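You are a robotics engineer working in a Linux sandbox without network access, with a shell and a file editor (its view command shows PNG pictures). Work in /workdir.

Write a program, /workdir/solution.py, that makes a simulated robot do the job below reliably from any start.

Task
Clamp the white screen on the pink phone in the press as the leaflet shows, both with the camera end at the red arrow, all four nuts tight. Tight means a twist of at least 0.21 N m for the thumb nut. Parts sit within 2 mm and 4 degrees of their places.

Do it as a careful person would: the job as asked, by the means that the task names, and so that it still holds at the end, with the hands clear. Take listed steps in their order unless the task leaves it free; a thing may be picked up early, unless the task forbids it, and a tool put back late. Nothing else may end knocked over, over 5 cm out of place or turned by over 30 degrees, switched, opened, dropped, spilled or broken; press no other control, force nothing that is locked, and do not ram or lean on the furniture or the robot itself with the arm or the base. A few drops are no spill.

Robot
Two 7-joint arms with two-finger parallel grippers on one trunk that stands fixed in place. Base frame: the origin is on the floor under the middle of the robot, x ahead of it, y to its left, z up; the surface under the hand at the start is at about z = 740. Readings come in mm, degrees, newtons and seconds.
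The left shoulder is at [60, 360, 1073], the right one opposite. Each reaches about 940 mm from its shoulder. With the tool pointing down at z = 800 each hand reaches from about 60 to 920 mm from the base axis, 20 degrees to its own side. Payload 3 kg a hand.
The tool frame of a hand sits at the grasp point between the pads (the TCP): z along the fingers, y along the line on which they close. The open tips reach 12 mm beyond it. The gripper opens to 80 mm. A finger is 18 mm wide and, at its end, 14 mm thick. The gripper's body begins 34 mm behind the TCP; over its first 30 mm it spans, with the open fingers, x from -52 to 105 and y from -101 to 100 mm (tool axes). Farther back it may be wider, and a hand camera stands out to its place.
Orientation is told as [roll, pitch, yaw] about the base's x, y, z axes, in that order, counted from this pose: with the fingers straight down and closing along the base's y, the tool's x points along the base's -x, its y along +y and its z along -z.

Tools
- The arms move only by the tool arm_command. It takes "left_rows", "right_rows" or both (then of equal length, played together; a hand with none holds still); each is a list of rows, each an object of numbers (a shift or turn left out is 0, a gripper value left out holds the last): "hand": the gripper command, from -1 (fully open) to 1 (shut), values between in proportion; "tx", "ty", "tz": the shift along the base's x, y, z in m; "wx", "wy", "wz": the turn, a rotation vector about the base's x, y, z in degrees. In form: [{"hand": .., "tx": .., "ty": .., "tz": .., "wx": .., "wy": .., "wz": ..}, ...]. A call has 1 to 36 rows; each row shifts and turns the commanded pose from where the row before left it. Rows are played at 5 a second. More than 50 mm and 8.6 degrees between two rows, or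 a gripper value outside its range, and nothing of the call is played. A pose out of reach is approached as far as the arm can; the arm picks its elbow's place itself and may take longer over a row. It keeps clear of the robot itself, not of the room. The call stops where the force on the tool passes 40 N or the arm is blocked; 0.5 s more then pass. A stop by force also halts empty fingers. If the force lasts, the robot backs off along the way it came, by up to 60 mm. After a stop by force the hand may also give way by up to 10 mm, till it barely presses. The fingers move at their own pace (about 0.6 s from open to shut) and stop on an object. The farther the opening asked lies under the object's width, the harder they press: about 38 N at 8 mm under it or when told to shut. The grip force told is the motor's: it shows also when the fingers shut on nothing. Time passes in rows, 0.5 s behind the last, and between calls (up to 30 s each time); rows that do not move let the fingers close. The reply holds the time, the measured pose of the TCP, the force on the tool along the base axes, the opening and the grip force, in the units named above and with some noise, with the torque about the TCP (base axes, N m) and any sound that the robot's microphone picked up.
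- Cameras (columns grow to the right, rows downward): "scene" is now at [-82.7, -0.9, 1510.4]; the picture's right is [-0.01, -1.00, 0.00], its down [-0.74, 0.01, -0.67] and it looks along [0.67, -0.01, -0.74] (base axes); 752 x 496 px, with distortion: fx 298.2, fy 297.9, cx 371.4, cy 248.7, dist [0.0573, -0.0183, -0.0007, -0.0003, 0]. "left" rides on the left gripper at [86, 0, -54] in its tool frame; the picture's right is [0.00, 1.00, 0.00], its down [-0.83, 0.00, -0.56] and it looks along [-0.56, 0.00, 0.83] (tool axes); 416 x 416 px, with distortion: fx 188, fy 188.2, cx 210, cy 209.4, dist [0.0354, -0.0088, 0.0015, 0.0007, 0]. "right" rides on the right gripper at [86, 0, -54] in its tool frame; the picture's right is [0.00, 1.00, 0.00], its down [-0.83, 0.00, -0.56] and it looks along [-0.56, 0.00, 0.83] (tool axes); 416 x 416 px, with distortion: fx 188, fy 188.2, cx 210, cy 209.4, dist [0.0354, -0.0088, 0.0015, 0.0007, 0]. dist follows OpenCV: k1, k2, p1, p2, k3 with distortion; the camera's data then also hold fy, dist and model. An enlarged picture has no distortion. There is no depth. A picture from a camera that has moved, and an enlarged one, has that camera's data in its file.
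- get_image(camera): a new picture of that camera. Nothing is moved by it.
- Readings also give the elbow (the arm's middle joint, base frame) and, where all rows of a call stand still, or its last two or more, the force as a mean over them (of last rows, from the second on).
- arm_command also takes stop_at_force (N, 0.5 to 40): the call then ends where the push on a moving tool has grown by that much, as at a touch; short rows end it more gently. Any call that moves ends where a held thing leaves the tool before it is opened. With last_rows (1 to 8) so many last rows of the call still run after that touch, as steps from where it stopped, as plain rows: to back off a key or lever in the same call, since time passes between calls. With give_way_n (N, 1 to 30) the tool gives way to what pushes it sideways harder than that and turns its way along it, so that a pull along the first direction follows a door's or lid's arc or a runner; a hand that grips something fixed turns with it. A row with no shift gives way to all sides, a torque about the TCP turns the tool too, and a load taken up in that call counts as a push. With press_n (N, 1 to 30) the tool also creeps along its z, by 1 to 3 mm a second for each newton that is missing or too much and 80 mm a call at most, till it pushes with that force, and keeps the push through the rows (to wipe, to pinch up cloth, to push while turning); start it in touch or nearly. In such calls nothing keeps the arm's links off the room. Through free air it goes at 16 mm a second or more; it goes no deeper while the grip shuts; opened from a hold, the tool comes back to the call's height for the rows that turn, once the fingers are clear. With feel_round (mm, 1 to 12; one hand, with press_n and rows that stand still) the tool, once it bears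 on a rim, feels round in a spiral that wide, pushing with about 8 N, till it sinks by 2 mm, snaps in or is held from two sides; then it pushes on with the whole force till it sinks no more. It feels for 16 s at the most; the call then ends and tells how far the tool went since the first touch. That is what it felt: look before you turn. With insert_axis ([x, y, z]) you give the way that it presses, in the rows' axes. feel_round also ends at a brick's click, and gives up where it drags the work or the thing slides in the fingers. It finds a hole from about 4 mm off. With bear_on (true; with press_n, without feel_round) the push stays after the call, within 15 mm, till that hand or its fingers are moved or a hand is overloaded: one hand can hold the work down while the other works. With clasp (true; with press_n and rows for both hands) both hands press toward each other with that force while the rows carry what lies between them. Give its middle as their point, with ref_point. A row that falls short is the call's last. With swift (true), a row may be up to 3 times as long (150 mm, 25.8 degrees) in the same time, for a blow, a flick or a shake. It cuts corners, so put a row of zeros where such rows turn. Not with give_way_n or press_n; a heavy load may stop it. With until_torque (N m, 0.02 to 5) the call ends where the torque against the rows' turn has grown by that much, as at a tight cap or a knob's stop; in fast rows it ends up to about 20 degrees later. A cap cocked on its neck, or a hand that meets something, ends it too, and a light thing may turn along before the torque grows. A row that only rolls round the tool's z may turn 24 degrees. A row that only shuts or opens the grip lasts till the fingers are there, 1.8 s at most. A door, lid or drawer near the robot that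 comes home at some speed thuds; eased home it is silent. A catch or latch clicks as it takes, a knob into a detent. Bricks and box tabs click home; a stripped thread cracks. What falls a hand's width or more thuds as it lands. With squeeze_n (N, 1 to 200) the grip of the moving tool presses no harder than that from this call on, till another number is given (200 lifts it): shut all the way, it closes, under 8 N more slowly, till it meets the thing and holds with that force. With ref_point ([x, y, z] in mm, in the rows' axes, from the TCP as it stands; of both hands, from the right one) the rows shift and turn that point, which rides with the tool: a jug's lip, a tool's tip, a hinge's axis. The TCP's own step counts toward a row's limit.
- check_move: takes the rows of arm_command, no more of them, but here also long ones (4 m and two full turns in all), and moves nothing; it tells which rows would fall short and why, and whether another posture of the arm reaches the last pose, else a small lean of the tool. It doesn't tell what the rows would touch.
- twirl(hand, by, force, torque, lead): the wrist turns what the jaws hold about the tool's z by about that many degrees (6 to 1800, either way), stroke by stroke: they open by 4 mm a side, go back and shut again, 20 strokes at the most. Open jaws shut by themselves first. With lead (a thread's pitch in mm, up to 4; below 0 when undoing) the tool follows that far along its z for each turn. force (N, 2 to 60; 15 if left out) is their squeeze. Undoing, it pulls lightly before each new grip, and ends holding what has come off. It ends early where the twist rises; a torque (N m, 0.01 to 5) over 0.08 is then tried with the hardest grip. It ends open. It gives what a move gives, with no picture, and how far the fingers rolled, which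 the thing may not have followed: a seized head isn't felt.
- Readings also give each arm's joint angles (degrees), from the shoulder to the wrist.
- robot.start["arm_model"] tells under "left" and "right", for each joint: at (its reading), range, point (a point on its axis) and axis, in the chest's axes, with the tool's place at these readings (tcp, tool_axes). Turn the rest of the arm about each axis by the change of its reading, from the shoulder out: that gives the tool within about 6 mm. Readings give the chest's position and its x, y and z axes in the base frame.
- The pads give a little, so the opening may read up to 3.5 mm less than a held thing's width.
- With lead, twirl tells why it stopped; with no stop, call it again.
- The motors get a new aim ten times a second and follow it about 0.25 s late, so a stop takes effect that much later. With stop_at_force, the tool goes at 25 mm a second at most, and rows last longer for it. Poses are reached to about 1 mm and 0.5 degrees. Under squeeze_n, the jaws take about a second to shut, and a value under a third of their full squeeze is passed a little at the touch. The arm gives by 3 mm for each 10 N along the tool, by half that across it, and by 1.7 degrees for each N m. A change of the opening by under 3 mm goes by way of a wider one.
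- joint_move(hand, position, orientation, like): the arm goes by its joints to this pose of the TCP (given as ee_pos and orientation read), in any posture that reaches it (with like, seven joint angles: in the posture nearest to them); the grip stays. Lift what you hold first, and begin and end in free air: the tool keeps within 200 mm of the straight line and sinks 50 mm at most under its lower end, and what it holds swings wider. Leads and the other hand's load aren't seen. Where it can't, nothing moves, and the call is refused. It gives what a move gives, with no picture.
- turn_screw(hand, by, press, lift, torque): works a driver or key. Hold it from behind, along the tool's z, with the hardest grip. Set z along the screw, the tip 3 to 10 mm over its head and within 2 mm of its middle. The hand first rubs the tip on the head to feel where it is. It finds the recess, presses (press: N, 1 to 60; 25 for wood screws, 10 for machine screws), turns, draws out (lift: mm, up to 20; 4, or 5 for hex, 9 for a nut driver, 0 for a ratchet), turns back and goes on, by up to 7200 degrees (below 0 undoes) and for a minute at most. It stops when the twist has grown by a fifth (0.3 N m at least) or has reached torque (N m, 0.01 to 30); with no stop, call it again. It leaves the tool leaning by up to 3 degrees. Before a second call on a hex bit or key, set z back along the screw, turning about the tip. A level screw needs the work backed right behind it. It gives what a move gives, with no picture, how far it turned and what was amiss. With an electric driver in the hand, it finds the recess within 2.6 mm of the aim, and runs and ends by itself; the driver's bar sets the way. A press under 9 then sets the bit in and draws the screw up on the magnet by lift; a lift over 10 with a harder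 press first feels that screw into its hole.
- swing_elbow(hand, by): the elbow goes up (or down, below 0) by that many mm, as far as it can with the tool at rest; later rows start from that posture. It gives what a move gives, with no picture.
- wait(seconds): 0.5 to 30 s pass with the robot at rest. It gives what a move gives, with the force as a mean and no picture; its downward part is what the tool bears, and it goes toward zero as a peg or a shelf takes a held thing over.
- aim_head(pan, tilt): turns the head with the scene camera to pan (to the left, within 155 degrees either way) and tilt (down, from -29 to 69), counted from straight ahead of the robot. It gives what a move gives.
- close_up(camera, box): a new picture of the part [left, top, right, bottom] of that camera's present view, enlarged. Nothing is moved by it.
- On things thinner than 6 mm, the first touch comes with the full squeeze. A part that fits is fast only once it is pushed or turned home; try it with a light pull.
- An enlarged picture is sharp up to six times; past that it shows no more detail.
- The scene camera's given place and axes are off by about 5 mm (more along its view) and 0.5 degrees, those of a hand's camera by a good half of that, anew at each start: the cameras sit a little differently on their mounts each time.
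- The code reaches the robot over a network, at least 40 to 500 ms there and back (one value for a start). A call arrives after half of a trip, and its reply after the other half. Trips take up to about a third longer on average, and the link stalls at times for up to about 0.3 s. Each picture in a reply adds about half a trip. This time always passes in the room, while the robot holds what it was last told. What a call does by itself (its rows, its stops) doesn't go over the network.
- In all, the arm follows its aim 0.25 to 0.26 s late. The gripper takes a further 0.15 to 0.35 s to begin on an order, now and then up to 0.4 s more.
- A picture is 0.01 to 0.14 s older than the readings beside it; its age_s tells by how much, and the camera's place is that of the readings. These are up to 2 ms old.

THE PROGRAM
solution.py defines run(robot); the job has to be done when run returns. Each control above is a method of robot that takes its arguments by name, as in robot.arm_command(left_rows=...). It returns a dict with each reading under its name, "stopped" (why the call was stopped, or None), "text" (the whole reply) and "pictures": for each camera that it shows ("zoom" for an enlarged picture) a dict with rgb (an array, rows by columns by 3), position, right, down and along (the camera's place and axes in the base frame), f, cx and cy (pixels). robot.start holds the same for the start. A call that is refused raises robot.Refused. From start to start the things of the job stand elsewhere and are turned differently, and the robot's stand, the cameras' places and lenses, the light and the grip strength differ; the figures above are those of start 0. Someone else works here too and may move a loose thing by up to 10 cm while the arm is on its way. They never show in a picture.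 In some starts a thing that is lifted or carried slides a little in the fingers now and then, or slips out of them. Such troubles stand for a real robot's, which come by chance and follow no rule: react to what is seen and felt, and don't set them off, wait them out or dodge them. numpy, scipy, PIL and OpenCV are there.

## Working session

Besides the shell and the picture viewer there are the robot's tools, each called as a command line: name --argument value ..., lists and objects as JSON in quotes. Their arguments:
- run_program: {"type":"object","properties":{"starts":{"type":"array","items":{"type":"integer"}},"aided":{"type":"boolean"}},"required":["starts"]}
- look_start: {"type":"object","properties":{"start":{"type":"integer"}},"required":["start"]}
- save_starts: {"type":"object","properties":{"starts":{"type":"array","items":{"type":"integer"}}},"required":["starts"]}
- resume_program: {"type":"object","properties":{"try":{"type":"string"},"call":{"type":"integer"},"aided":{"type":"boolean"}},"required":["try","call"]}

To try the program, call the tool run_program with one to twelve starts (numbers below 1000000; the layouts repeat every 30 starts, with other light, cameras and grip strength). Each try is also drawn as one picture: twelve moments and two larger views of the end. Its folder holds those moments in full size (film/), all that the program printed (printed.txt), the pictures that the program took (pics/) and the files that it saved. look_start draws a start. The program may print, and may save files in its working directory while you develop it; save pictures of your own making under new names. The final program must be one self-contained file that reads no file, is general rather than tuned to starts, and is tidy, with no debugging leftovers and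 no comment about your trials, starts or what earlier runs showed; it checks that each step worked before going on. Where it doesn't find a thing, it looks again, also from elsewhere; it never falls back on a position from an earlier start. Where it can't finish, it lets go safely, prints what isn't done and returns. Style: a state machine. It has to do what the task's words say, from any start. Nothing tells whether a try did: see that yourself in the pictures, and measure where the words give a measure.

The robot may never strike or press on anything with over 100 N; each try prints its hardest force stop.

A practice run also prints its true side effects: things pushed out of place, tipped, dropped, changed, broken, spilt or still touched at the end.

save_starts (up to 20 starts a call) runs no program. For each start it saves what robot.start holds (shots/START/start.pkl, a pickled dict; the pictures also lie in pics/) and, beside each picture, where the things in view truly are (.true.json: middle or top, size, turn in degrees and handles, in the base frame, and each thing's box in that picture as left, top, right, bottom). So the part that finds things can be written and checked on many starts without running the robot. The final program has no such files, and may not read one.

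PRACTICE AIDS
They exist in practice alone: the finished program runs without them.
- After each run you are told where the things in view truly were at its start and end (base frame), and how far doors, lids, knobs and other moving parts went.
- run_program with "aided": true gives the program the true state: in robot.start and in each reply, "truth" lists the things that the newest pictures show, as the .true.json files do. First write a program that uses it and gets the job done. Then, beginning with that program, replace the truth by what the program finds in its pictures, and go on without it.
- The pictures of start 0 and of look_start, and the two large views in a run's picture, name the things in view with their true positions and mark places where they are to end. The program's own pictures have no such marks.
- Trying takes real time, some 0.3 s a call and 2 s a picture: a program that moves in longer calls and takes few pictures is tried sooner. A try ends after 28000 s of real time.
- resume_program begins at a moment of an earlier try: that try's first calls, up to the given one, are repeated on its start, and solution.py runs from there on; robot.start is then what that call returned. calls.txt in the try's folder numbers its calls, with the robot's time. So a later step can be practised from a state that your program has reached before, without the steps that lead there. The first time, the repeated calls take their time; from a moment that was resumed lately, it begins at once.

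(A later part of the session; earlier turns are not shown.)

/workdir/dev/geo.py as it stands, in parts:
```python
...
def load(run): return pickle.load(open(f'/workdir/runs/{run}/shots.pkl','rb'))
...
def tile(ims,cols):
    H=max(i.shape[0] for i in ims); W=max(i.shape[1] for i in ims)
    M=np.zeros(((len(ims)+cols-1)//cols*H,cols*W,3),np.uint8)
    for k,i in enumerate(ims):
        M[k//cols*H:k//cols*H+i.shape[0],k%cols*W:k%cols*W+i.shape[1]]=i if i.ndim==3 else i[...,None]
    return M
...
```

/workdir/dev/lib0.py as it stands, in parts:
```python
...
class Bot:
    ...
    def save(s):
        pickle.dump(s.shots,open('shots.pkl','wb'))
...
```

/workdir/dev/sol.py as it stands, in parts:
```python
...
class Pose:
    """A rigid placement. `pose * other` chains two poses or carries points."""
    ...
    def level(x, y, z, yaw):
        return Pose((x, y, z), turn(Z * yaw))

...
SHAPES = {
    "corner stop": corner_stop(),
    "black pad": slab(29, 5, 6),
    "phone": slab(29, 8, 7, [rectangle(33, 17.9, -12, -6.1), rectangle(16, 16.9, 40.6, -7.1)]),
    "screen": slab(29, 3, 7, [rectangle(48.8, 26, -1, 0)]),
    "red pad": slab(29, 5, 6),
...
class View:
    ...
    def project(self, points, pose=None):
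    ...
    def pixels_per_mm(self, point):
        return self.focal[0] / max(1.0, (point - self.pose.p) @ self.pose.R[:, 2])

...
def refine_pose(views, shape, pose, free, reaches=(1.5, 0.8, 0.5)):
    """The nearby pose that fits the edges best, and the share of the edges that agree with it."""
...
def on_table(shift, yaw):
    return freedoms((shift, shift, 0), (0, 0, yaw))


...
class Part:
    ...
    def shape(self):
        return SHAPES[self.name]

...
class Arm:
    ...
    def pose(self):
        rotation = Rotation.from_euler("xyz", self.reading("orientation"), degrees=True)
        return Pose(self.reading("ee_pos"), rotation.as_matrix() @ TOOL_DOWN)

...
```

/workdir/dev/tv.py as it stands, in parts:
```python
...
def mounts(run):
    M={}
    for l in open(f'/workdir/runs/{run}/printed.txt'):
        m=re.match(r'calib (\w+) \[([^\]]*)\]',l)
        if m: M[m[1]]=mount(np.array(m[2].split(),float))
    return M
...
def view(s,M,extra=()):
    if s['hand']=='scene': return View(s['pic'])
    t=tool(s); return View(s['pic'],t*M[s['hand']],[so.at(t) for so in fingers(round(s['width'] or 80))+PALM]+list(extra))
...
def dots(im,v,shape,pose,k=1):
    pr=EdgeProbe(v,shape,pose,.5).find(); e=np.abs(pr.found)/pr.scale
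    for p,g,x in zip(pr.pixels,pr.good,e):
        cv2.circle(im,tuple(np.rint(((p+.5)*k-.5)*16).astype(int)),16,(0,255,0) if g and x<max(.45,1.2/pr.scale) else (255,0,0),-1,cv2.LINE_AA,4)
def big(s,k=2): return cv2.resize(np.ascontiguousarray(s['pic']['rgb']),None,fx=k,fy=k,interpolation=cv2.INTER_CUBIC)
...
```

```bash
cd /workdir/dev; cat geo.py; for r in 018_start0 018_start1 018_start2 023_start3 023_start4 024_start5 024_start6; do grep -E "squeeze_n': 200" ../runs/$r/printed.txt | head -1 | grep -o " w [0-9. ]*"; done; grep -n -E "shot|look_for|found|^# (high|low)" ../runs/025_start11/printed.txt | sed -n '/look_for thumb nut \[ 506/,$p' | head -5;  grep -n -B8 "look_for thumb nut \[ 506" ../runs/025_start11/printed.txt | cut -c1-140; grep -n -A22 "look_for thumb nut \[ 443" ../runs/025_start11/printed.txt | cut -c1-140
```

```text
import numpy as np, cv2, pickle
from scipy.spatial.transform import Rotation as Rot
from scipy.optimize import least_squares
from scipy.ndimage import map_coordinates, gaussian_filter
R0=np.diag([-1.,1.,-1.])
class View:
    def __init__(s,pic,delta=None):
        s.rgb=pic['rgb']; s.p0=np.array(pic['position'],float)
        A=np.array([pic['right'],pic['down'],pic['along']],float).T
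        U,_,Vt=np.linalg.svd(A); s.A0=U@Vt
        s.f0=pic['f']; s.fy0=pic.get('fy',pic['f']); s.cx=pic['cx']; s.cy=pic['cy']; s.dist=np.array(pic.get('dist',[0]*5),float)
        s.set(np.zeros(6) if delta is None else delta)
    def set(s,d):
        s.p=s.p0+s.A0@d[:3]; s.A=s.A0@Rot.from_rotvec(np.radians(d[3:6])).as_matrix()
        k=1+d[6]/100 if len(d)>6 else 1
        s.f=s.f0*k; s.fy=s.fy0*k; s.k=k
    def proj(s,P):
        q=(np.asarray(P,float)-s.p)@s.A
        x=q[...,0]/q[...,2]; y=q[...,1]/q[...,2]
        k1,k2,p1,p2,k3=s.dist; r=x*x+y*y; g=1+k1*r+k2*r*r
        xd=x*g+2*p1*x*y+p2*(r+2*x*x); yd=y*g+p1*(r+2*y*y)+2*p2*x*y
        return np.stack([s.cx+s.f*xd,s.cy+s.fy*yd],-1)
    def ray(s,uv):
        uv=np.asarray(uv,float)
        xd=(uv[...,0]-s.cx)/s.f; yd=(uv[...,1]-s.cy)/s.fy
        x,y=xd,yd; k1,k2,p1,p2,k3=s.dist
        for _ in range(6):
            r=x*x+y*y; g=1+k1*r+k2*r*r
            x,y=(xd-2*p1*x*y-p2*(r+2*x*x))/g,(yd-p1*(r+2*y*y)-2*p2*x*y)/g
        return np.stack([x,y,np.ones_like(x)],-1)@s.A.T
    def plane(s,uv,z):
        d=s.ray(uv); return s.p+d*((z-s.p[2])/d[...,2])[...,None]
    def top(s,c,z,half,res):
        n=[int(2*h/res) for h in half]
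        X,Y=np.meshgrid(c[0]+half[0]-np.arange(n[0])*res,c[1]+half[1]-np.arange(n[1])*res,indexing='ij')
        uv=s.proj(np.stack([X,Y,np.full_like(X,z)],-1)).astype(np.float32)
        return cv2.remap(s.rgb,uv[...,0],uv[...,1],cv2.INTER_CUBIC)
def load(run): return pickle.load(open(f'/workdir/runs/{run}/shots.pkl','rb'))
def save(img,name='m'): cv2.imwrite(f'/workdir/pics/{name}.png',np.ascontiguousarray(img[...,::-1]) if img.ndim==3 else img)
def tile(ims,cols):
    H=max(i.shape[0] for i in ims); W=max(i.shape[1] for i in ims)
    M=np.zeros(((len(ims)+cols-1)//cols*H,cols*W,3),np.uint8)
    for k,i in enumerate(ims):
        M[k//cols*H:k//cols*H+i.shape[0],k%cols*W:k%cols*W+i.shape[1]]=i if i.ndim==3 else i[...,None]
    return M
MOUNT=np.array([86.,0,-54]); 
_a=np.radians(34.2); MAX=np.array([[0,1,0],[-np.cos(_a),0,-np.sin(_a)],[-np.sin(_a),0,np.cos(_a)]]).T
def from_tcp(s):
    pic=dict(s['pic']); R=Rot.from_euler('xyz',s['ori'],degrees=True).as_matrix()@R0
    pic['position']=np.array(s['pos'])+R@MOUNT; A=R@MAX
    pic['right'],pic['down'],pic['along']=A.T
    return pic
def rz(a):
    a=np.radians(a); return np.array([[np.cos(a),-np.sin(a),0],[np.sin(a),np.cos(a),0],[0,0,1]])
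def edges(v,img,P,N,T,reach,sign,minmag=4):
    uv=v.proj(P); t=v.proj(P+0.1*T)-uv; t/=np.linalg.norm(t,axis=1)[:,None]
    n=np.stack([t[:,1],-t[:,0]],1); o=v.proj(P+0.1*N)-uv; n*=np.sign((n*o).sum(1))[:,None]
    sc=(o*n).sum(1)/0.1
    k=np.arange(-reach,reach+.01,.25)
    pts=uv[:,None,None]+k[None,:,None,None]*n[:,None,None]+np.array([-1,0,1.])[None,None,:,None]*t[:,None,None]
    pr=map_coordinates(img,[pts[...,1],pts[...,0]],order=1,cval=np.nan).mean(2)
    g=(pr[:,4:]-pr[:,:-4]); g=np.abs(g) if sign==0 else g*sign
    g=np.nan_to_num(g,nan=-1)
    i=np.clip(g.argmax(1),1,g.shape[1]-2); r=np.arange(len(i))
    a,b,c=g[r,i-1],g[r,i],g[r,i+1]
    off=k[i+2]+.25*np.clip(0.5*(a-c)/np.minimum(a-2*b+c,-1e-6),-1,1)
    ok=(b>minmag)&np.isfinite(pr).all(1)
    return uv+off[:,None]*n,n,ok,sc
def box(x0,x1,y0,y1,z0,z1): return np.array([[x,y,z] for x in(x0,x1) for y in(y0,y1) for z in(z0,z1)],float)
def silhouette(v,pieces,step=1.5,hide=()):
    hulls=[]
    for W in pieces:
        uv=v.proj(W); idx=cv2.convexHull(uv.astype(np.float32),returnPoints=False)[:,0]
        hulls.append((idx,uv[idx]))
    out=[]
    for k,(W,(idx,uv)) in enumerate(zip(pieces,hulls)):
        c=uv.mean(0)
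        for i,j in zip(idx,np.roll(idx,-1)):
            L=np.linalg.norm(W[j]-W[i]); n=int(L/step)
            if n<1: continue
            for a in (np.arange(n)+.5)/n:
                if min(a,1-a)*L<1: continue
                q=v.proj(W[i]*(1-a)+W[j]*a); t=v.proj(W[j])-v.proj(W[i]); t/=np.linalg.norm(t); nn=np.array([t[1],-t[0]]); nn*=np.sign(nn@(q-c))
                if any(cv2.pointPolygonTest(h[1].astype(np.float32),tuple(q+nn*1.5),False)>=0 for m,h in enumerate(hulls) if m!=k): continue
                out.append((k,i,j,a,q,nn))
    return out
def search(img,uv,n,reach,sign,minmag=4):
    t=np.stack([n[:,1],-n[:,0]],1)
    k=np.arange(-reach,reach+.01,.25)
    pts=uv[:,None,None]+k[None,:,None,None]*n[:,None,None]+np.array([-1,0,1.])[None,None,:,None]*t[:,None,None]
    pr=map_coordinates(img,[pts[...,1],pts[...,0]],order=1,cval=np.nan).mean(2)
    g=(pr[:,4:]-pr[:,:-4]); g=np.abs(g) if sign==0 else g*sign
    g=np.nan_to_num(g,nan=-1)
    i=np.clip(g.argmax(1),1,g.shape[1]-2); r=np.arange(len(i))
    a,b,c=g[r,i-1],g[r,i],g[r,i+1]
    off=k[i+2]+.25*np.clip(0.5*(a-c)/np.minimum(a-2*b+c,-1e-6),-1,1)
    ok=(b>minmag)&np.isfinite(pr).all(1)
    return uv+off[:,None]*n,ok
 w 19.2 34.2 
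 w 19.5 23.2 
 w 19.4 32.1 
 w 19.3 35.1 
533:# look_for thumb nut [ 506. -209.  747.]  
534:# found thumb nut [ 447.  -199.7  741.3] yaw 13.8 tilt 18.0 q0.89
540:  [shot 88]
541:# high thumb nut [ 385.4 -220.7  739.7] yaw -9.6 tilt 0.0 q0.82
544:  [shot 89]
525-== recover [1004s real, 149 cpu]
526-   arm_c r  699.9 [506.1, -210.6, 862.6] [0.4, 0.0, 48.4] F [0.3, 0.3, -0.1] Tz 0.02 w 36.9 0.0 j7 -29.8  
527-== look_nearby [1007s real, 149 cpu]
528-   arm_c r  701.7 [506.1, -210.6, 862.6] [0.4, 0.0, 48.4] F [-0.5, 0.6, 1.2] Tz 0.03 w 79.6 0.0 j7 -29.8  
529-   arm_c r  703.3 [506.3, -208.6, 904.3] [-0.1, -0.3, 59.9] F [-0.6, -0.5, -0.6] Tz 0.03 w 79.6 0.1 j7 -41.1  
530-  [shot 86]
531-   arm_c r  706.9 [505.8, -210.7, 904.6] [-0.1, 0.1, 150.0] F [-0.4, 0.2, 0.0] Tz 0.01 w 79.6 0.0 j7 -131.0  
532-  [shot 87]
533:# look_for thumb nut [ 506. -209.  747.]  
798:# look_for thumb nut [ 443. -196.  744.]  
799-# found thumb nut [ 449.1 -195.6  744.4] yaw 33.8 tilt 25.9 q0.90
800-== choose [1876s real, 215 cpu]
801-# plan right thumb nut [ 449. -196.  744.] cost 2.95 wrist -11 lean [ 12. -17.   0.] seat [30. 48. 41.] rest None
802-== approach [1878s real, 216 cpu]
803-   arm_c r  1207.1 [443.4, -195.8, 904.6] [0.1, -0.2, 149.9] F [-0.2, -0.2, -0.2] Tz 0.02 w 37.5 0.0 j7 -126.4  
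804-   arm_c r  1211.9 [446.4, -197.3, 864.1] [0.1, -20.9, 33.5] F [0.7, 0.1, 0.2] Tz 0.05 w 37.5 0.0 j7 -77.9  
805-  [shot 111]
806-# high thumb nut [ 448.  -195.2  743. ] yaw 42.4 tilt 29.6 q0.57
807-   arm_c r  1214.0 [444.5, -198.8, 805.2] [-0.2, -24.8, 41.9] F [-0.4, 0.3, 0.3] Tz -0.01 w 37.5 0.1 j7 -139.7  
808-   arm_c r {'stop_at_force': 7} 1215.9 [445.1, -197.4, 786.2] [-0.7, -24.7, 42.2] F [0.1, 0.5, 0.5] Tz 0.01 w 37.5 0.1 j7 -145.3  
809-  [shot 112]
810-# low thumb nut [ 447.9 -194.9  742.9] yaw 41.8 tilt 30.0 q0.42
811-Setback in APPROACH: the thumb nut is no longer where it was
812-== recover [1903s real, 217 cpu]
813-   arm_c r  1219.0 [445.7, -197.5, 862.5] [-0.7, -24.7, 42.2] F [-0.6, -1.0, -0.6] Tz 0.0 w 37.5 0.2 j7 -111.1  
814-== look_nearby [1905s real, 217 cpu]
815-   arm_c r  1220.7 [445.7, -197.4, 862.5] [-0.7, -24.7, 42.2] F [0.2, -0.4, -0.1] Tz 0.02 w 79.8 0.0 j7 -111.1  
816-   arm_c r  1223.4 [445.0, -197.3, 904.6] [0.0, -0.2, 60.1] F [-0.2, 0.0, 0.3] Tz -0.05 w 79.8 0.0 j7 -39.1  
817-  [shot 113]
818-   arm_c r  1227.1 [445.0, -197.0, 904.6] [0.2, 0.1, 149.8] F [-0.6, -0.1, 1.4] Tz -0.01 w 79.8 0.0 j7 -127.5  
819-  [shot 114]
820-# look_for thumb nut [ 445. -197.  749.]  
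```

```bash
cd /workdir/dev; cat > t_nut.py <<'EOF'
from tv import *
ims=[]
nut=SHAPES['thumb nut']; stop=SHAPES['corner stop']
def show(run,i,shape,pose,crop=34):
    S=geo.load(run); M=mounts(run); v=view(S[i],M); c=v.project(pose*shape.middle); h=int(crop*v.pixels_per_mm(pose*shape.middle)); k=400/(2*h)
    im=big(S[i],k); dots(im,v,shape,pose,k); x,y=(c*k).astype(int); im=cv2.copyMakeBorder(im,200,200,200,200,0); ims.append(im[y:y+400,x:x+400])
    print(run,i,v.pixels_per_mm(pose.p).round(1),refine_pose([v],shape,pose,on_table(2,10))[1])
show('025_start11',113,nut,Pose.level(445,-198,740,147),24)
show('025_start11',114,nut,Pose.level(445,-198,740,147),24)
show('025_start11',112,nut,Pose.level(445,-198,740,147),24)
show('025_start10',88,nut,Pose.level(607,61,740,-109),24)
show('025_start10',89,nut,Pose.level(607,61,740,-109),24)
show('025_start11',20,stop,Pose.level(645,-183,748.7,181),28)
geo.save(geo.tile(ims,3))
EOF
python3 t_nut.py
```

```text
025_start11 113 0.9 1.0
025_start11 114 0.9 0.6994380039132552
025_start11 112 8.8 0.6397340826721863
025_start10 88 4.9 0.6258526373646434
025_start10 89 8.6 0.7686387341606684
025_start11 20 6.1 0.6758068180270633
```

View /workdir/pics/m.png

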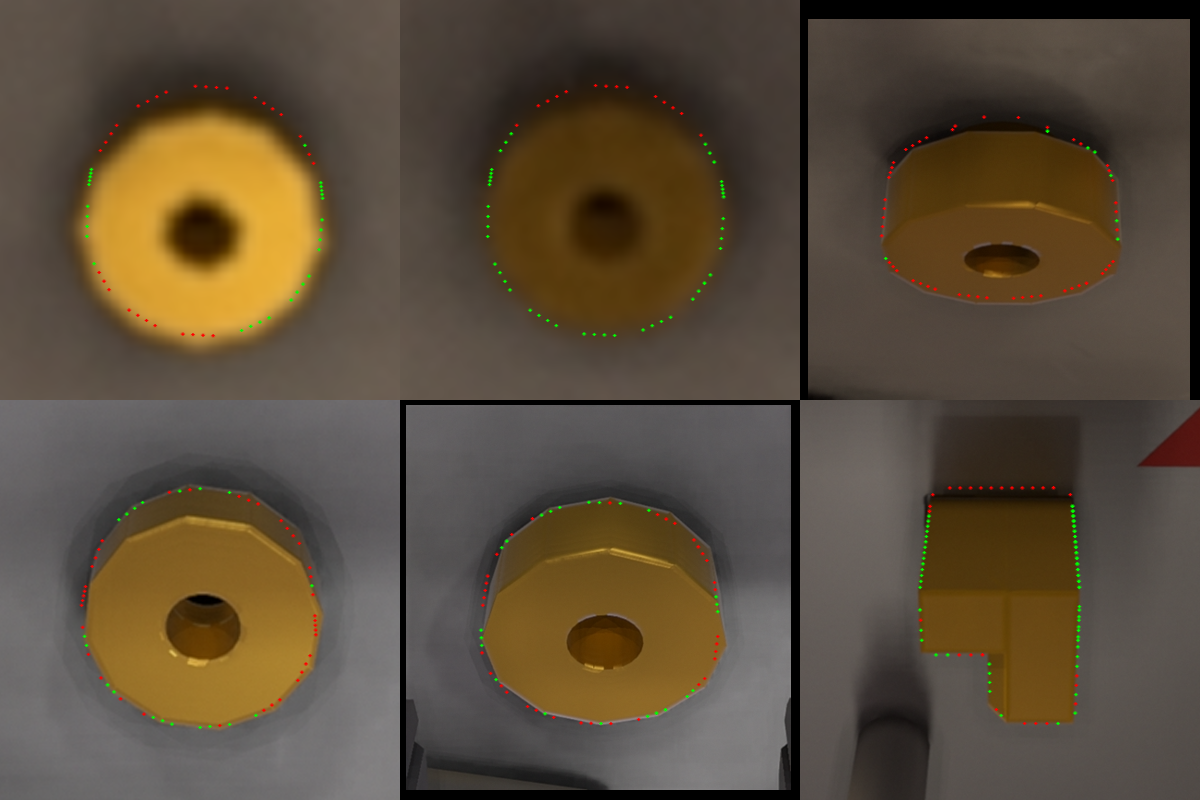

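```bash
cd /workdir; for s in 10 11 12 13; do echo "== $s"; grep -E "^# (press|check|seated)" runs/025_start$s/printed.txt | sed 's/ tilt 0.0//; s/# //' | cut -c1-60 | tr -s ' ' | head -$([ $s = 10 ] && echo 60 || echo 36) | paste -sd'|' ; done
```

```text
== 10
press [-0.3 0.2 0. ] yaw 0.3 q0.91|seated [0.9 0.6 0.9] yaw 0.1 tilt 1.0 |check corner stop [ 0.8 -0.3 0. ] yaw -0.1 q0.68|press [-0.3 -0.4 0. ] yaw -0.0 q0.93|seated [ 0.2 -0.3 0.7] yaw 1.0 tilt 1.2 |check corner stop [-0.4 0.4 0. ] yaw -0.2 q0.91|press [ 0.9 -0.1 0. ] yaw -0.7 q0.86|seated [0.6 0.1 0.8] yaw 1.3 tilt 1.0 |check corner stop [-0. -0. 0.] yaw 0.4 q0.87|press [-0.4 0.3 0. ] yaw 0.5 q0.94|seated [-0.7 -0. 0.9] yaw -0.6 tilt 0.8 |check corner stop [-0.1 -0.7 0. ] yaw -0.6 q0.68|press [ 0.2 -0. 0. ] yaw 0.1 q1.00|seated [-0.9 -0.9 6.8] yaw 0.1 tilt 0.2 |check black pad [-0.6 0.2 0. ] yaw 0.2 q0.81|press [0.1 0. 0. ] yaw -0.1 q0.99|seated [-0.8 0.8 2.6] yaw 0.1 tilt 0.1 |check phone [-0.6 0.6 0. ] yaw 0.0 q0.98|press [ 0.1 -0.1 0. ] yaw 0.1 q1.00|seated [0.5 0.9 6.8] yaw -0.1 tilt 0.1 |check screen [0.4 0.5 0. ] yaw -0.4 q0.88|press [-0.2 0.5 0. ] yaw -0.0 q0.98|seated [-0.3 -0.6 7.4] yaw 0.0 tilt 0.4 |check red pad [-1. -0.2 0. ] yaw -0.1 q0.77|press [-0.4 -0.1 0. ] yaw 0.2 q0.99|seated [0.7 0.7 0.9] yaw 0.2 tilt 0.3 |check pressure plate [ 1.2 -0.1 0. ] yaw -0.0 q0.75|press [ 0.7 -0.2 0. ] yaw -0.1 q0.84|seated [-0.5 -0.1 0.2] yaw 0.1 |check clamp bar [-0.4 -0.4 0. ] yaw -0.1 q0.87|press [-1.7 -0.2 0. ] yaw -0.2 q0.91|seated [-0.5 -1.9 -0.3] yaw 0.2 tilt 0.2 |check clamp bar [-1.2 -1.8 0. ] yaw 0.2 q0.63|press [1.5 0. 0. ] yaw 0.1 q0.93|seated [ 0.1 -0.4 -0.3] yaw -0.0 tilt 0.2 |check clamp bar [-0.5 -0.8 0. ] yaw 0.0 q0.80|press [-0.3 0.3 0. ] yaw 0.5 q0.88|seated [-0.2 0.3 7.9] yaw -0.1 tilt 0.2 |press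 [ 1.2 -0.4 0. ] yaw -0.2 q0.93|seated [0.1 1. 7.8] yaw 0.2 tilt 0.4 |press [-0.1 -0.3 0. ] yaw 0.1 q0.79|seated [0.5 1.1 7.9] yaw -0.2 tilt 0.1 |press [-0.1 -0.1 0. ] yaw -0.0 q0.80|seated [0.4 0.7 7.9] yaw -1.0 tilt 0.5 |press [0.1 0.2 0. ] yaw -0.1 q0.80|press [-0. -0.3 0. ] yaw 0.1 q0.96|press [0.2 0. 0. ] yaw -0.1 q0.88|press [-0.1 -0.3 0. ] yaw 0.0 q0.86|press [0.4 0.7 0. ] yaw 0.1 q0.91|press [ 0. -0.2 0. ] yaw -0.2 q0.86
== 11
press [-0.4 -0.7 0. ] yaw 0.5 q0.84|seated [0.4 0.2 1.2] yaw -1.0 tilt 1.1 |check corner stop [ 0.6 -0. 0. ] yaw -0.6 q0.67|press [ 0.5 -0.3 0. ] yaw -0.0 q0.88|seated [-0.4 -0.1 0.6] yaw -0.2 tilt 1.1 |check corner stop [-2.8 -0.4 0. ] yaw 1.3 q0.46|press [-0.3 1.2 0. ] yaw -0.4 q0.95|seated [0.2 0.8 0.5] yaw 0.3 tilt 0.6 |check corner stop [-0.1 0.9 0. ] yaw 0.3 q0.90|press [-0.1 -0.5 0. ] yaw 0.3 q0.97|seated [-0.2 0.6 0.5] yaw -0.6 tilt 1.0 |check corner stop [ 0.1 -0.1 0. ] yaw -0.3 q0.68|press [-0. -0.5 0. ] yaw 0.5 q0.85|seated [ 1.1 -0.8 1.3] yaw 0.2 tilt 1.5 |check corner stop [-0.4 -0.3 0. ] yaw -0.7 q0.89|press [0.4 0.5 0. ] yaw -0.0 q0.82|seated [-1. -0.9 6. ] yaw -0.2 tilt 0.1 |check black pad [-0.6 -0.3 0. ] yaw -0.2 q0.79|press [ 0.1 -0.4 0. ] yaw -0.0 q0.85|seated [-0.1 -0.4 3.2] yaw -0.3 tilt 0.3 |check phone [ 0.3 -0.3 0. ] yaw -0.1 q0.62|press [0.2 0. 0. ] yaw -0.1 q0.79|seated [-0.1 -0.2 6.8] yaw -0.2 tilt 0.1 |check screen [-0.4 -0.3 0. ] yaw 0.4 q0.81|press [-0.1 0.1 0. ] yaw 0.0 q0.68|seated [0.4 1. 7.1] yaw -0.0 tilt 0.3 |check red pad [0.5 0.5 0. ] yaw -0.1 q0.92|press [ 0. -0.4 0. ] yaw 0.1 q0.85|seated [-0.4 0.2 0.2] yaw 0.1 tilt 0.3 |check pressure plate [-0.5 0.1 0. ] yaw 0.2 q0.91|press [-0.7 0.2 0. ] yaw -0.2 q0.76|seated [0.3 0.1 0.7] yaw -0.3 tilt 0.4 |check clamp bar [0.2 0.1 0. ] yaw -0.0 q0.74|press [0.1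 0.4 0. ] yaw -0.0 q0.79|seated [-0.2 -0. 3. ] yaw -0.3 tilt 0.1 |check clamp bar [ 0.3 -0.2 0. ] yaw 0.0 q0.72
== 12
press [-0.3 -0. 0. ] yaw 0.0 q0.94|seated [0.8 0.7 0.8] yaw 0.6 tilt 0.8 |check corner stop [-0.4 0.4 0. ] yaw -0.2 q0.89|press [0.4 0.2 0. ] yaw 0.6 q0.98|seated [0. 0.7 0.5] yaw -0.1 tilt 0.6 |check corner stop [0.3 0.2 0. ] yaw -0.2 q0.67|press [-0.9 0.7 0. ] yaw -0.5 q0.86|seated [0.7 0.9 1.1] yaw -0.3 tilt 1.2 |check corner stop [0.9 0.1 0. ] yaw 0.2 q0.61|press [ 0.8 -0.4 0. ] yaw 0.4 q0.88|seated [ 1.3 -0.9 1.8] yaw 0.0 tilt 0.8 |check corner stop [-0.3 -0.7 0. ] yaw -0.2 q0.88|press [-0. -0.3 0. ] yaw -0.4 q1.00|seated [-0.1 -0.1 5.6] yaw 0.3 tilt 0.1 |check black pad [ 0. -0.1 0. ] yaw 0.3 q0.85|press [ 0. -0.2 0. ] yaw 0.0 q1.00|seated [-0.3 0.2 2.9] yaw -0.1 tilt 0.4 |check phone [-0.4 0.7 0. ] yaw -0.1 q0.95|press [ 0.1 -0. 0. ] yaw -0.1 q1.00|seated [0.5 0.3 6.1] yaw 0.1 tilt 0.1 |check screen [0.1 0.7 0. ] yaw 0.0 q0.83|press [-0.4 0.3 0. ] yaw 0.1 q1.00|seated [-0.4 -0.9 5.9] yaw 0.3 tilt 0.2 |check red pad [-0.3 -0.5 0. ] yaw -0.1 q0.99|press [ 0.1 -0.2 0. ] yaw 0.4 q0.95|seated [-0.2 0.2 -0.3] yaw -0.2 tilt 0.2 |check pressure plate [-0.6 -0. 0. ] yaw -0.3 q0.79|press [0.3 0. 0. ] yaw -0.7 q0.71|seated [ 0.4 -0.5 0.6] yaw 0.2 tilt 0.2 |check clamp bar [-0.3 -0.4 0. ] yaw 0.5 q0.78|press [-0.3 0.4 0. ] yaw 0.6 q0.69|seated [0.2 0.5 0.2] yaw -0.0 tilt 0.1 |check clamp bar [0.5 0.5 0. ] yaw -0.0 q0.78|press [ 0. -0.1 0. ] yaw 0.7 q0.96|seated [-1.5 0.8 7.3] yaw -0.1 tilt 0.1 |press [ 0.6 -0.9 0. ] yaw -0.6 q0.85
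== 13
press [-0.5 -0.7 0. ] yaw 0.2 q0.98|seated [ 1. -0.1 1.5] yaw 1.0 tilt 1.1 |check corner stop [0.2 0.1 0. ] yaw -0.4 q0.90|press [0.6 1. 0. ] yaw -0.1 q0.92|seated [0.7 0.1 1.6] yaw -0.7 tilt 1.3 |check corner stop [ 0.6 -0.8 0. ] yaw -0.5 q0.67|press [-0.2 -0.8 0. ] yaw -0.2 q0.95|seated [-0.4 0.2 0.6] yaw -0.5 tilt 1.0 |check corner stop [-0.1 -0.2 0. ] yaw -0.1 q0.67|press [0. 0.1 0. ] yaw 0.1 q0.87|seated [ 1. -0.7 0.2] yaw 1.6 tilt 0.6 |check corner stop [-0.3 -0.3 0. ] yaw 0.3 q0.85|press [ 0.2 -0.1 0. ] yaw -0.0 q1.00|seated [0.8 0.6 5.1] yaw 0.5 tilt 0.2 |check black pad [0.5 0.7 0. ] yaw 0.2 q0.69|press [0.2 0. 0. ] yaw -0.0 q1.00|seated [ 0. -0. 2.1] yaw -0.1 tilt 0.2 |check phone [0.3 0.1 0. ] yaw -0.1 q0.95|press [ 0.1 -0.1 0. ] yaw 0.0 q0.98|seated [0.2 0.5 4.5] yaw -0.4 tilt 0.4 |check screen [-0.5 0.5 0. ] yaw -0.1 q0.88|press [-0.4 0.4 0. ] yaw 0.0 q1.00|seated [0.4 0.4 7.2] yaw 0.0 tilt 0.4 |check red pad [0.4 0.4 0. ] yaw -0.4 q0.88|press [ 0.1 -0.1 0. ] yaw -0.0 q1.00|seated [-0.6 0.6 0.3] yaw -0.3 tilt 0.2 |check pressure plate [-0.6 0.3 0. ] yaw -0.2 q0.95|press [-0.1 0.1 0. ] yaw -0.1 q0.71|seated [-0. -0.8 1. ] yaw -0.0 tilt 0.2 |check clamp bar [ 0.2 -0.5 0. ] yaw -0.1 q0.60|press [ 0.3 -0. 0. ] yaw -0.0 q0.62|seated [ 0. -0.5 0.8] yaw -0.0 tilt 0.3 |check clamp bar [ 0.1 -0.5 0. ] yaw -0.1 q0.77|press [0.1 0.1 0. ] yaw 0.1 q0.78|seated [-0.2 0.9 8.6] yaw -0.4 tilt 0.1 |press [-0.2 0.1 0. ] yaw -0.2 q0.72
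```

```bash
cd /workdir; grep -n -E "^# press|^Setback|^== (tighten|survey)|^# (nut|seated)" runs/025_start10/printed.txt | sed 's/ tilt 0.0//; s/# //' | cut -c1-60 | tr -s ' ' | tail -42 | paste -sd'|'; awk 'NR>=425 && NR<=475' runs/025_start10/printed.txt | cut -c1-170 | grep -v shot | head -50
```

```text
330:seated [0.7 0.7 0.9] yaw 0.2 tilt 0.3 |356:press [ 0.7 -0.2 0. ] yaw -0.1 q0.84|364:seated [-0.5 -0.1 0.2] yaw 0.1 |390:press [-1.7 -0.2 0. ] yaw -0.2 q0.91|398:seated [-0.5 -1.9 -0.3] yaw 0.2 tilt 0.2 |404:Setback in CHECK_SEAT: the clamp bar does not sit right|434:press [1.5 0. 0. ] yaw 0.1 q0.93|442:seated [ 0.1 -0.4 -0.3] yaw -0.0 tilt 0.2 |469:press [-0.3 0.3 0. ] yaw 0.5 q0.88|476:seated [-0.2 0.3 7.9] yaw -0.1 tilt 0.2 |513:nut [ 0.1 -1.6 0.9] yaw 9.5 q0.88|535:press [ 1.2 -0.4 0. ] yaw -0.2 q0.93|542:seated [0.1 1. 7.8] yaw 0.2 tilt 0.4 |579:nut [-0.8 -0. 0.8] yaw -13.5 q0.86|601:press [-0.1 -0.3 0. ] yaw 0.1 q0.79|608:seated [0.5 1.1 7.9] yaw -0.2 tilt 0.1 |645:nut [-0.4 0.6 0.6] yaw -2.7 q0.65|660:Setback in GRASP: the fingers met something beside the t|698:press [-0.1 -0.1 0. ] yaw -0.0 q0.80|705:seated [0.4 0.7 7.9] yaw -1.0 tilt 0.5 |742:nut [-0.3 0.7 0.5] yaw -13.7 q0.75|745:== tighten [1890s real, 138 cpu]|749:press [0.1 0.2 0. ] yaw -0.1 q0.80|786:nut [-0.7 0.2 0.2] yaw 4.4 q0.74|788:== tighten [2042s real, 139 cpu]|792:press [-0. -0.3 0. ] yaw 0.1 q0.96|959:nut [-0.7 -0.5 0.6] yaw -2.7 q0.91|961:== tighten [2620s real, 140 cpu]|965:press [0.2 0. 0. ] yaw -0.1 q0.88|994:nut [-0.9 0.1 0.3] yaw 7.4 q0.75|996:== tighten [2714s real, 140 cpu]|1000:press [-0.1 -0.3 0. ] yaw 0.0 q0.86|1050:Setback in TIGHTEN: a nut does not get tight|1053:== survey [2880s real, 141 cpu]|1058:== tighten [2888s real, 142 cpu]|1062:press [0.4 0.7 0. ] yaw 0.1 q0.91|1265:Setback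 in TIGHTEN: a nut does not get tight|1268:== survey [3575s real, 143 cpu]|1273:== tighten [3581s real, 145 cpu]|1277:press [ 0. -0.2 0. ] yaw -0.2 q0.86|1395:nut [-0.5 -0.1 0.6] yaw -5.3 q0.82|1397:== tighten [3904s real, 146 cpu]
== grasp [823s real, 99 cpu]
   arm_c r {'stop_at_force': 7} 590.2 [715.6, 9.4, 800.1] [4.4, -1.3, -0.3] F [-0.2, 0.2, 0.2] Tz 0.0 w 29.3 0.1 j7 24.0  
   arm_c r {'squeeze_n': 200} 591.9 [715.8, 9.6, 799.5] [4.4, -1.3, -0.3] F [-0.9, 0.9, -0.3] Tz 0.02 w 19.6 23.3 j7 24.0  
   arm_c r  594.7 [714.7, 8.7, 862.2] [4.4, -1.3, -0.3] F [-0.1, -0.3, -0.6] Tz -0.02 w 19.6 22.9 j7 24.5  
== carry [831s real, 99 cpu]
   arm_c r  595.9 [714.7, 11.8, 862.3] [0.1, -1.7, -0.3] F [-0.5, -0.7, -0.4] Tz 0.01 w 19.6 23.6 j7 27.5  
# held clamp bar [0.3 0.2 0.4] yaw 0.2 tilt 0.7 q0.82
# press [1.5 0.  0. ] yaw 0.1 tilt 0.0 q0.93
== insert [837s real, 100 cpu]
   arm_c r  598.4 [716.8, 8.6, 845.1] [0.6, -1.1, 0.2] F [-0.3, -0.4, -1.1] Tz -0.03 w 19.6 22.9 j7 26.3  
   arm_c r {'stop_at_force': 7} 600.6 [713.9, 9.5, 827.2] [0.6, -1.1, -0.3] F [0.5, -1.0, -0.8] Tz 0.02 w 19.6 22.8 j7 26.9  
   arm_c r {'stop_at_force': 7} 601.7 [715.6, 9.1, 825.7] [0.5, -1.1, -0.3] F [1.0, 0.0, -0.7] Tz -0.01 w 19.6 22.9 j7 26.9  
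# above [ 0.9 -0.3 26.7] yaw -0.1 tilt 0.0 
   arm_c r {'stop_at_force': 5} 604.1 [714.5, 11.3, 822.5] [0.6, -1.2, -0.3] F [1.1, -0.1, 0.1] Tz 0.03 w 19.6 23.0 j7 27.1 row 8 (right hand): the force on the tool chan
   arm_c r {'press_n': 8, 'feel_round': 3, 'insert_axis': [0, 0, -1]} 611.2 [714.7, 9.0, 798.7] [0.6, -1.3, -0.2] F [1.5, 0.9, -0.1] Tz -0.04 w 19.6 23.2 j7 26.8 row 10 (
# seated [ 0.1 -0.4 -0.3] yaw -0.0 tilt 0.2 
   arm_c r  612.9 [714.7, 8.9, 798.7] [0.6, -1.3, -0.2] F [-0.1, 0.3, -0.5] Tz 0.0 w 30.4 0.0 j7 26.8  
== check_seat [866s real, 100 cpu]
   arm_c r  615.7 [714.0, 8.1, 863.0] [0.6, -1.3, -0.2] F [-0.4, 0.1, 0.4] Tz 0.01 w 30.4 0.1 j7 27.0  
# check clamp bar [-0.5 -0.8  0. ] yaw 0.0 tilt 0.0 q0.80
== choose [870s real, 100 cpu]
# plan right thumb nut [ 535. -104.  739.] cost 0.34 wrist -56 lean [ 0. -0.  0.] seat [ 30. -48.  41.] rest None
== approach [874s real, 104 cpu]
   arm_c r  621.9 [714.0, 8.1, 862.9] [0.6, -1.3, -0.2] F [0.1, 0.7, 1.0] Tz 0.0 w 37.4 0.1 j7 27.0  
   arm_c r  625.4 [535.6, -102.5, 861.0] [-0.3, -0.1, 84.9] F [-0.3, 0.7, 0.1] Tz -0.01 w 37.4 0.0 j7 -52.0  
# high thumb nut [ 536.9 -104.3  739.3] yaw 0.1 tilt 0.0 q0.91
   arm_c r  628.5 [535.9, -104.9, 799.0] [0.4, 0.2, 89.9] F [0.1, 0.8, 0.2] Tz -0.01 w 37.4 0.0 j7 -54.8  
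   arm_c r {'stop_at_force': 7} 630.9 [537.4, -105.6, 777.2] [-0.1, 0.1, 89.9] F [-0.3, 0.9, -0.5] Tz -0.01 w 37.4 0.1 j7 -53.9  
# low thumb nut [ 536.5 -104.9  739.9] yaw 0.6 tilt 2.2 q0.76
== grasp [890s real, 106 cpu]
   arm_c r {'stop_at_force': 7} 634.5 [536.3, -104.7, 753.1] [0.9, 1.9, 90.9] F [0.3, -0.4, -0.2] Tz 0.04 w 37.4 0.1 j7 -52.9 row 8 (right hand): the force on the tool ch
   arm_c r  635.7 [536.4, -104.7, 754.3] [0.9, 1.9, 90.9] F [0.1, -0.4, 0.0] Tz 0.02 w 37.4 0.0 j7 -52.9  
   arm_c r {'squeeze_n': 200} 637.2 [536.4, -104.8, 754.1] [0.9, 1.9, 90.9] F [0.3, 0.2, 0.1] Tz 0.0 w 25.6 22.9 j7 -52.9  
   arm_c r  640.7 [534.8, -105.8, 862.3] [0.9, 1.9, 90.9] F [-1.1, -0.1, 0.4] Tz 0.02 w 25.6 23.0 j7 -56.4  
== carry [902s real, 106 cpu]
   arm_c r  644.5 [668.3, -49.6, 862.5] [0.1, 0.1, 0.5] F [-0.6, 0.9, 0.2] Tz 0.02 w 25.6 22.7 j7 24.5  
# held thumb nut [-0.4  1.5 -0.5] yaw -2.6 tilt 2.4 q0.84
# press [-0.3  0.3  0. ] yaw 0.5 tilt 0.0 q0.88
== insert [914s real, 106 cpu]
   arm_c r  647.0 [665.2, -51.3, 842.4] [0.0, 2.1, 2.4] F [-0.8, -0.3, -0.5] Tz 0.0 w 25.6 22.8 j7 22.1  
   arm_c r {'stop_at_force': 7} 648.9 [667.4, -50.6, 829.0] [0.0, 2.2, 3.4] F [-0.3, 0.2, -0.4] Tz -0.03 w 25.6 22.9 j7 21.2  
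   arm_c r {'stop_at_force': 7} 650.0 [666.6, -50.5, 825.6] [0.0, 2.2, 3.4] F [0.0, 0.7, -1.2] Tz -0.05 w 25.6 23.0 j7 21.2  
# above [-0.2  0.5 16.7] yaw 0.3 tilt 0.1 
   arm_c r {'press_n': 5, 'feel_round': 4, 'insert_axis': [0, 0, -1]} 656.1 [666.4, -50.5, 816.8] [0.0, 2.1, 3.0] F [1.2, 0.3, 0.1] Tz -0.01 w 25.6 22.8 j7 21.6 row 10 (r
```

```bash
cd /workdir; awk 'NR>=996 && NR<=1068' runs/025_start10/printed.txt | cut -c1-175 | grep -v -E "shot|^# loose" | awk 'NR<12 || NR>28' | sed 's/arm_c //; s/.stop_at_force.: /saf/; s/.until_torque.: /ut/; s/.squeeze_n.: /sq/' | cut -c1-150
```

```text
== tighten [2714s real, 140 cpu]
   r  1478.4 [761.3, 10.4, 861.7] [-0.3, -0.1, 21.7] F [0.3, 0.2, -1.2] Tz -0.04 w 37.1 0.0 j7 7.9  
   r  1480.4 [664.3, -52.0, 863.7] [0.0, 0.0, 0.2] F [-0.8, -0.6, 0.4] Tz -0.03 w 37.1 0.3 j7 27.8  
# press [-0.1 -0.3  0. ] yaw 0.0 tilt 0.0 q0.86
   r  1482.3 [668.0, -50.0, 834.6] [-0.1, 0.0, 0.2] F [-0.1, -0.6, 0.4] Tz -0.02 w 37.1 0.1 j7 27.8  
   r {saf7} 1484.8 [667.0, -52.4, 806.6] [-0.1, 0.0, 0.2] F [0.4, -0.4, 0.4] Tz -0.03 w 37.1 0.0 j7 27.7  
   r  1486.9 [665.2, -56.8, 805.3] [0.2, 0.6, 60.5] F [-10.8, -12.3, 2.2] Tz -0.26 w 40.5 8.1 j7 -25.9  
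   r {sq200} 1493.0 [665.0, -56.8, 805.2] [0.2, 0.6, 60.3] F [-10.1, -11.8, 1.1] Tz -0.48 w 39.8 21.8 j7 -25.7  
# twists []  
   r  1495.2 [664.5, -57.7, 805.3] [0.3, 0.9, 60.7] F [-4.5, -3.2, 0.8] Tz 0.01 w 38.0 2.3 j7 -26.1  
   r {sq200} 1501.3 [661.1, -60.0, 803.7] [0.9, 1.1, 60.8] F [-15.0, -9.1, 3.9] Tz 0.13 w 27.0 22.8 j7 -26.4  
   r  1521.8 [657.4, -60.2, 802.0] [1.0, 1.5, 25.4] F [-13.6, -5.0, 0.8] Tz 0.03 w 0.0 18.3 j7 4.3  
   r  1522.9 [657.2, -59.9, 802.0] [0.6, 1.6, 23.0] F [-15.6, -6.9, 3.5] Tz 0.08 w 0.0 17.9 j7 6.7  
   r  1524.0 [657.1, -59.7, 801.9] [0.6, 1.3, 21.2] F [-14.2, -5.3, 2.2] Tz 0.09 w 0.0 18.2 j7 8.3  
   r  1525.2 [657.1, -59.3, 802.0] [0.7, 1.6, 19.5] F [-17.8, -4.8, 2.4] Tz 0.08 w 0.0 18.0 j7 9.7  
# twists [0.05, 0.04, 0.08, 0.07, 0.07, -0.01, 0.05, 0.06, 0.05, 0.07, 0.08, 0.08, 0.08, 0.09, 0.04, 0.02, 0.03, 0.08, 0.09, 0.08]  
   r  1528.4 [655.7, -59.9, 801.8] [0.7, 1.8, 19.9] F [0.4, -0.1, -0.2] Tz 0.01 w 37.1 0.1 j7 9.3  
   r  1529.8 [661.6, -57.7, 803.8] [0.6, 0.8, 59.8] F [-0.4, -0.1, 0.1] Tz -0.04 w 37.1 0.1 j7 -25.3  
   r {sq200} 1531.5 [659.3, -61.2, 801.9] [0.8, 1.3, 59.6] F [-7.4, -7.3, 0.2] Tz 0.06 w 0.0 18.1 j7 -25.2  
# twists []  
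   r  1534.1 [658.9, -61.4, 801.8] [0.8, 1.3, 59.6] F [0.7, -0.5, 0.4] Tz 0.0 w 37.1 0.0 j7 -25.2  
   r {sq200} 1535.8 [659.0, -61.4, 801.8] [0.8, 1.3, 59.6] F [-0.9, -0.6, -0.4] Tz 0.0 w 0.0 17.9 j7 -25.2  
# twists []  
   r  1537.5 [658.9, -61.4, 801.8] [0.8, 1.3, 59.6] F [-0.1, 0.6, 0.3] Tz 0.02 w 37.2 0.0 j7 -25.2  
   r {sq200} 1539.3 [659.0, -61.4, 801.8] [0.8, 1.3, 59.6] F [0.2, 0.1, -1.0] Tz -0.03 w 0.0 18.6 j7 -25.2  
# twists []  
   r  1541.0 [658.9, -61.4, 801.8] [0.8, 1.3, 59.6] F [-0.6, -0.1, 0.4] Tz -0.02 w 36.9 0.1 j7 -25.2  
   r {sq200} 1542.8 [659.0, -61.4, 801.8] [0.8, 1.3, 59.6] F [-0.2, 0.4, -0.1] Tz -0.01 w 0.0 17.9 j7 -25.2  
# twists []  
   r  1544.6 [658.9, -61.4, 801.8] [0.8, 1.3, 59.6] F [-0.6, 0.0, -0.8] Tz -0.01 w 37.0 0.1 j7 -25.2  
   r {sq200} 1546.5 [658.9, -61.4, 801.8] [0.8, 1.3, 59.6] F [-0.3, 0.2, 0.3] Tz 0.02 w 0.2 18.0 j7 -25.2  
# twists []  
   r  1548.4 [658.9, -61.4, 801.8] [0.8, 1.3, 59.6] F [1.2, -0.4, 0.1] Tz -0.01 w 36.7 0.0 j7 -25.2  
   r {sq200} 1550.3 [658.9, -61.4, 801.8] [0.8, 1.3, 59.6] F [-0.5, -0.3, 0.8] Tz -0.02 w 0.0 18.1 j7 -25.2  
# twists []  
   r  1552.2 [659.0, -61.4, 801.8] [0.8, 1.3, 59.6] F [0.1, 0.0, -0.2] Tz 0.03 w 37.4 0.1 j7 -25.2  
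Setback in TIGHTEN: a nut does not get tight
== recover [2877s real, 141 cpu]
   r  1555.0 [661.7, -58.9, 863.8] [0.7, 0.8, 59.6] F [0.2, 0.0, 0.5] Tz -0.02 w 37.4 0.1 j7 -26.2  
== survey [2880s real, 141 cpu]
   r  1558.7 [449.7, -458.4, 1019.6] [0.0, 0.1, 0.0] F [-0.8, -0.7, -0.1] Tz 0.0 w 37.4 0.1 j7 -13.1  
   joint r  1559.9 [450.2, -460.0, 1020.4] [0.0, 0.1, 0.1] F [0.3, 0.4, -0.4] Tz 0.02 w 37.4 0.0 j7 -9.9  
== choose [2888s real, 142 cpu]
== tighten [2888s real, 142 cpu]
   r  1563.2 [450.2, -460.3, 1020.4] [0.0, 0.1, 0.1] F [-0.4, 0.1, -0.1] Tz 0.03 w 37.4 0.1 j7 -9.9  
   r  1567.2 [678.6, -43.5, 862.1] [-0.1, -0.1, -0.1] F [0.7, -0.2, -0.6] Tz 0.02 w 37.4 0.1 j7 29.8  
# press [0.4 0.7 0. ] yaw 0.1 tilt 0.0 q0.91
   r  1569.1 [674.3, -44.2, 833.1] [-0.1, -0.2, -0.1] F [0.6, -0.5, -0.3] Tz 0.04 w 37.4 0.1 j7 30.1  
   r {saf7} 1571.4 [676.1, -45.8, 808.8] [0.4, 0.0, -0.1] F [-0.2, 0.3, -0.2] Tz 0.01 w 37.4 0.1 j7 29.6  
   r  1572.9 [676.2, -44.3, 809.1] [0.3, 0.4, 61.1] F [-0.3, -1.3, -0.2] Tz -0.02 w 37.4 0.0 j7 -24.6  
   r {sq200} 1574.5 [676.6, -44.7, 808.9] [0.3, 0.4, 60.9] F [1.2, 0.5, 0.4] Tz -0.01 w 25.6 23.0 j7 -24.5  
   r {ut0.13} 1580.5 [676.4, -44.4, 808.7] [0.3, 0.4, -1.9] F [1.7, 0.5, 0.0] Tz -0.06 w 25.6 22.8 j7 31.1 row 22 (right hand): the torque grew by the
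   r  1581.7 [676.4, -44.4, 808.7] [0.2, 0.4, -3.7] F [-0.1, -0.1, 0.1] Tz 0.06 w 25.6 23.0 j7 32.7  
```

```bash
cd /workdir/runs/025_start10; ls; ls film; head -3 calls.txt | cut -c1-300; grep -n -E "1484\.|1486\.|1482\." calls.txt | cut -c1-400; awk 'NR>=745 && NR<=1000' printed.txt | grep -v -E "^#|shot" | awk '{print}' | sed 's/arm_c //; s/.stop_at_force.: /saf/; s/.until_torque.: /ut/; s/.squeeze_n.: /sq/' | grep -E "==|saf|sq" | cut -c1-130
```

```text
calls.txt
film
film.png
pics
printed.txt
shots.pkl
solution.py
00_0s.png
01_58s.png
02_121s.png
03_199s.png
04_312s.png
05_488s.png
06_680s.png
07_934s.png
08_1152s.png
09_1417s.png
10_1657s.png
11_1994s.png
1 2.8 s arm_command
2 3.8 s joint_move
3 6.1 s arm_command
730:730 1482.3 s arm_command
731:731 1484.8 s arm_command
732:732 1486.9 s arm_command
== tighten [1890s real, 138 cpu]
   r {saf7} 1175.1 [761.9, -51.8, 809.2] [-0.3, -0.1, 0.0] F [0.4, 0.2, -0.6] Tz -0.01 w 37.2 0.1 j7 23.6  
   r {sq200} 1178.4 [762.2, -51.1, 808.7] [-0.3, -0.3, 57.7] F [-1.7, 0.8, 0.4] Tz 0.0 w 25.5 23.2 j7 -29.9  
   r {sq200} 1213.0 [762.4, -50.7, 808.2] [-0.1, -0.3, 57.9] F [1.1, -2.4, 0.4] Tz 0.03 w 26.6 22.9 j7 -30.0  
== tighten [2042s real, 139 cpu]
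   r {saf7} 1230.8 [665.0, 9.2, 808.4] [-0.2, 0.0, 0.2] F [0.0, 0.4, -0.3] Tz 0.01 w 37.1 0.1 j7 31.8  
   r {sq200} 1234.1 [666.0, 8.4, 809.3] [0.4, 0.2, 65.4] F [4.9, -1.3, 0.3] Tz -0.01 w 25.4 23.2 j7 -26.9  
   r {sq200} 1265.0 [666.4, 9.4, 809.5] [0.2, 0.1, 65.6] F [-2.7, 1.1, 0.6] Tz 0.12 w 26.1 22.7 j7 -26.9  
   r {sq200} 1294.8 [666.3, 9.8, 809.4] [-0.3, 0.1, 65.5] F [2.5, -1.4, -0.1] Tz 0.14 w 25.6 22.5 j7 -26.4  
   r {sq200} 1325.0 [666.5, 10.1, 808.8] [-0.1, 0.2, 65.8] F [-0.8, 1.4, 1.1] Tz 0.13 w 25.8 22.8 j7 -26.7  
   r {sq200} 1337.7 [666.3, 9.9, 810.6] [-0.4, 0.2, 65.6] F [2.6, 0.1, 0.1] Tz 0.04 w 25.5 22.9 j7 -26.3  
   r {sq200} 1367.8 [666.3, 10.1, 810.2] [-0.5, 0.2, 65.4] F [-1.2, -1.0, 2.0] Tz 0.08 w 25.5 22.6 j7 -26.0  
   r {sq200} 1397.9 [666.2, 10.0, 810.3] [-0.5, 0.5, 65.5] F [0.0, 1.1, -0.2] Tz -0.23 w 25.5 23.1 j7 -26.1  
   r {sq200} 1428.2 [666.0, 9.6, 810.3] [-0.2, 0.4, 65.4] F [-0.8, 0.7, 0.3] Tz -0.17 w 25.5 22.6 j7 -26.2  
== tighten [2620s real, 140 cpu]
   r {saf7} 1445.5 [761.4, 10.8, 809.7] [-0.2, -0.3, 0.1] F [0.1, 0.0, -0.7] Tz 0.03 w 36.8 0.1 j7 28.6  
   r {sq200} 1448.9 [762.0, 10.4, 809.4] [-0.5, -0.2, 62.0] F [2.4, 0.0, 1.1] Tz 0.01 w 27.5 22.9 j7 -30.5  
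== tighten [2714s real, 140 cpu]
```

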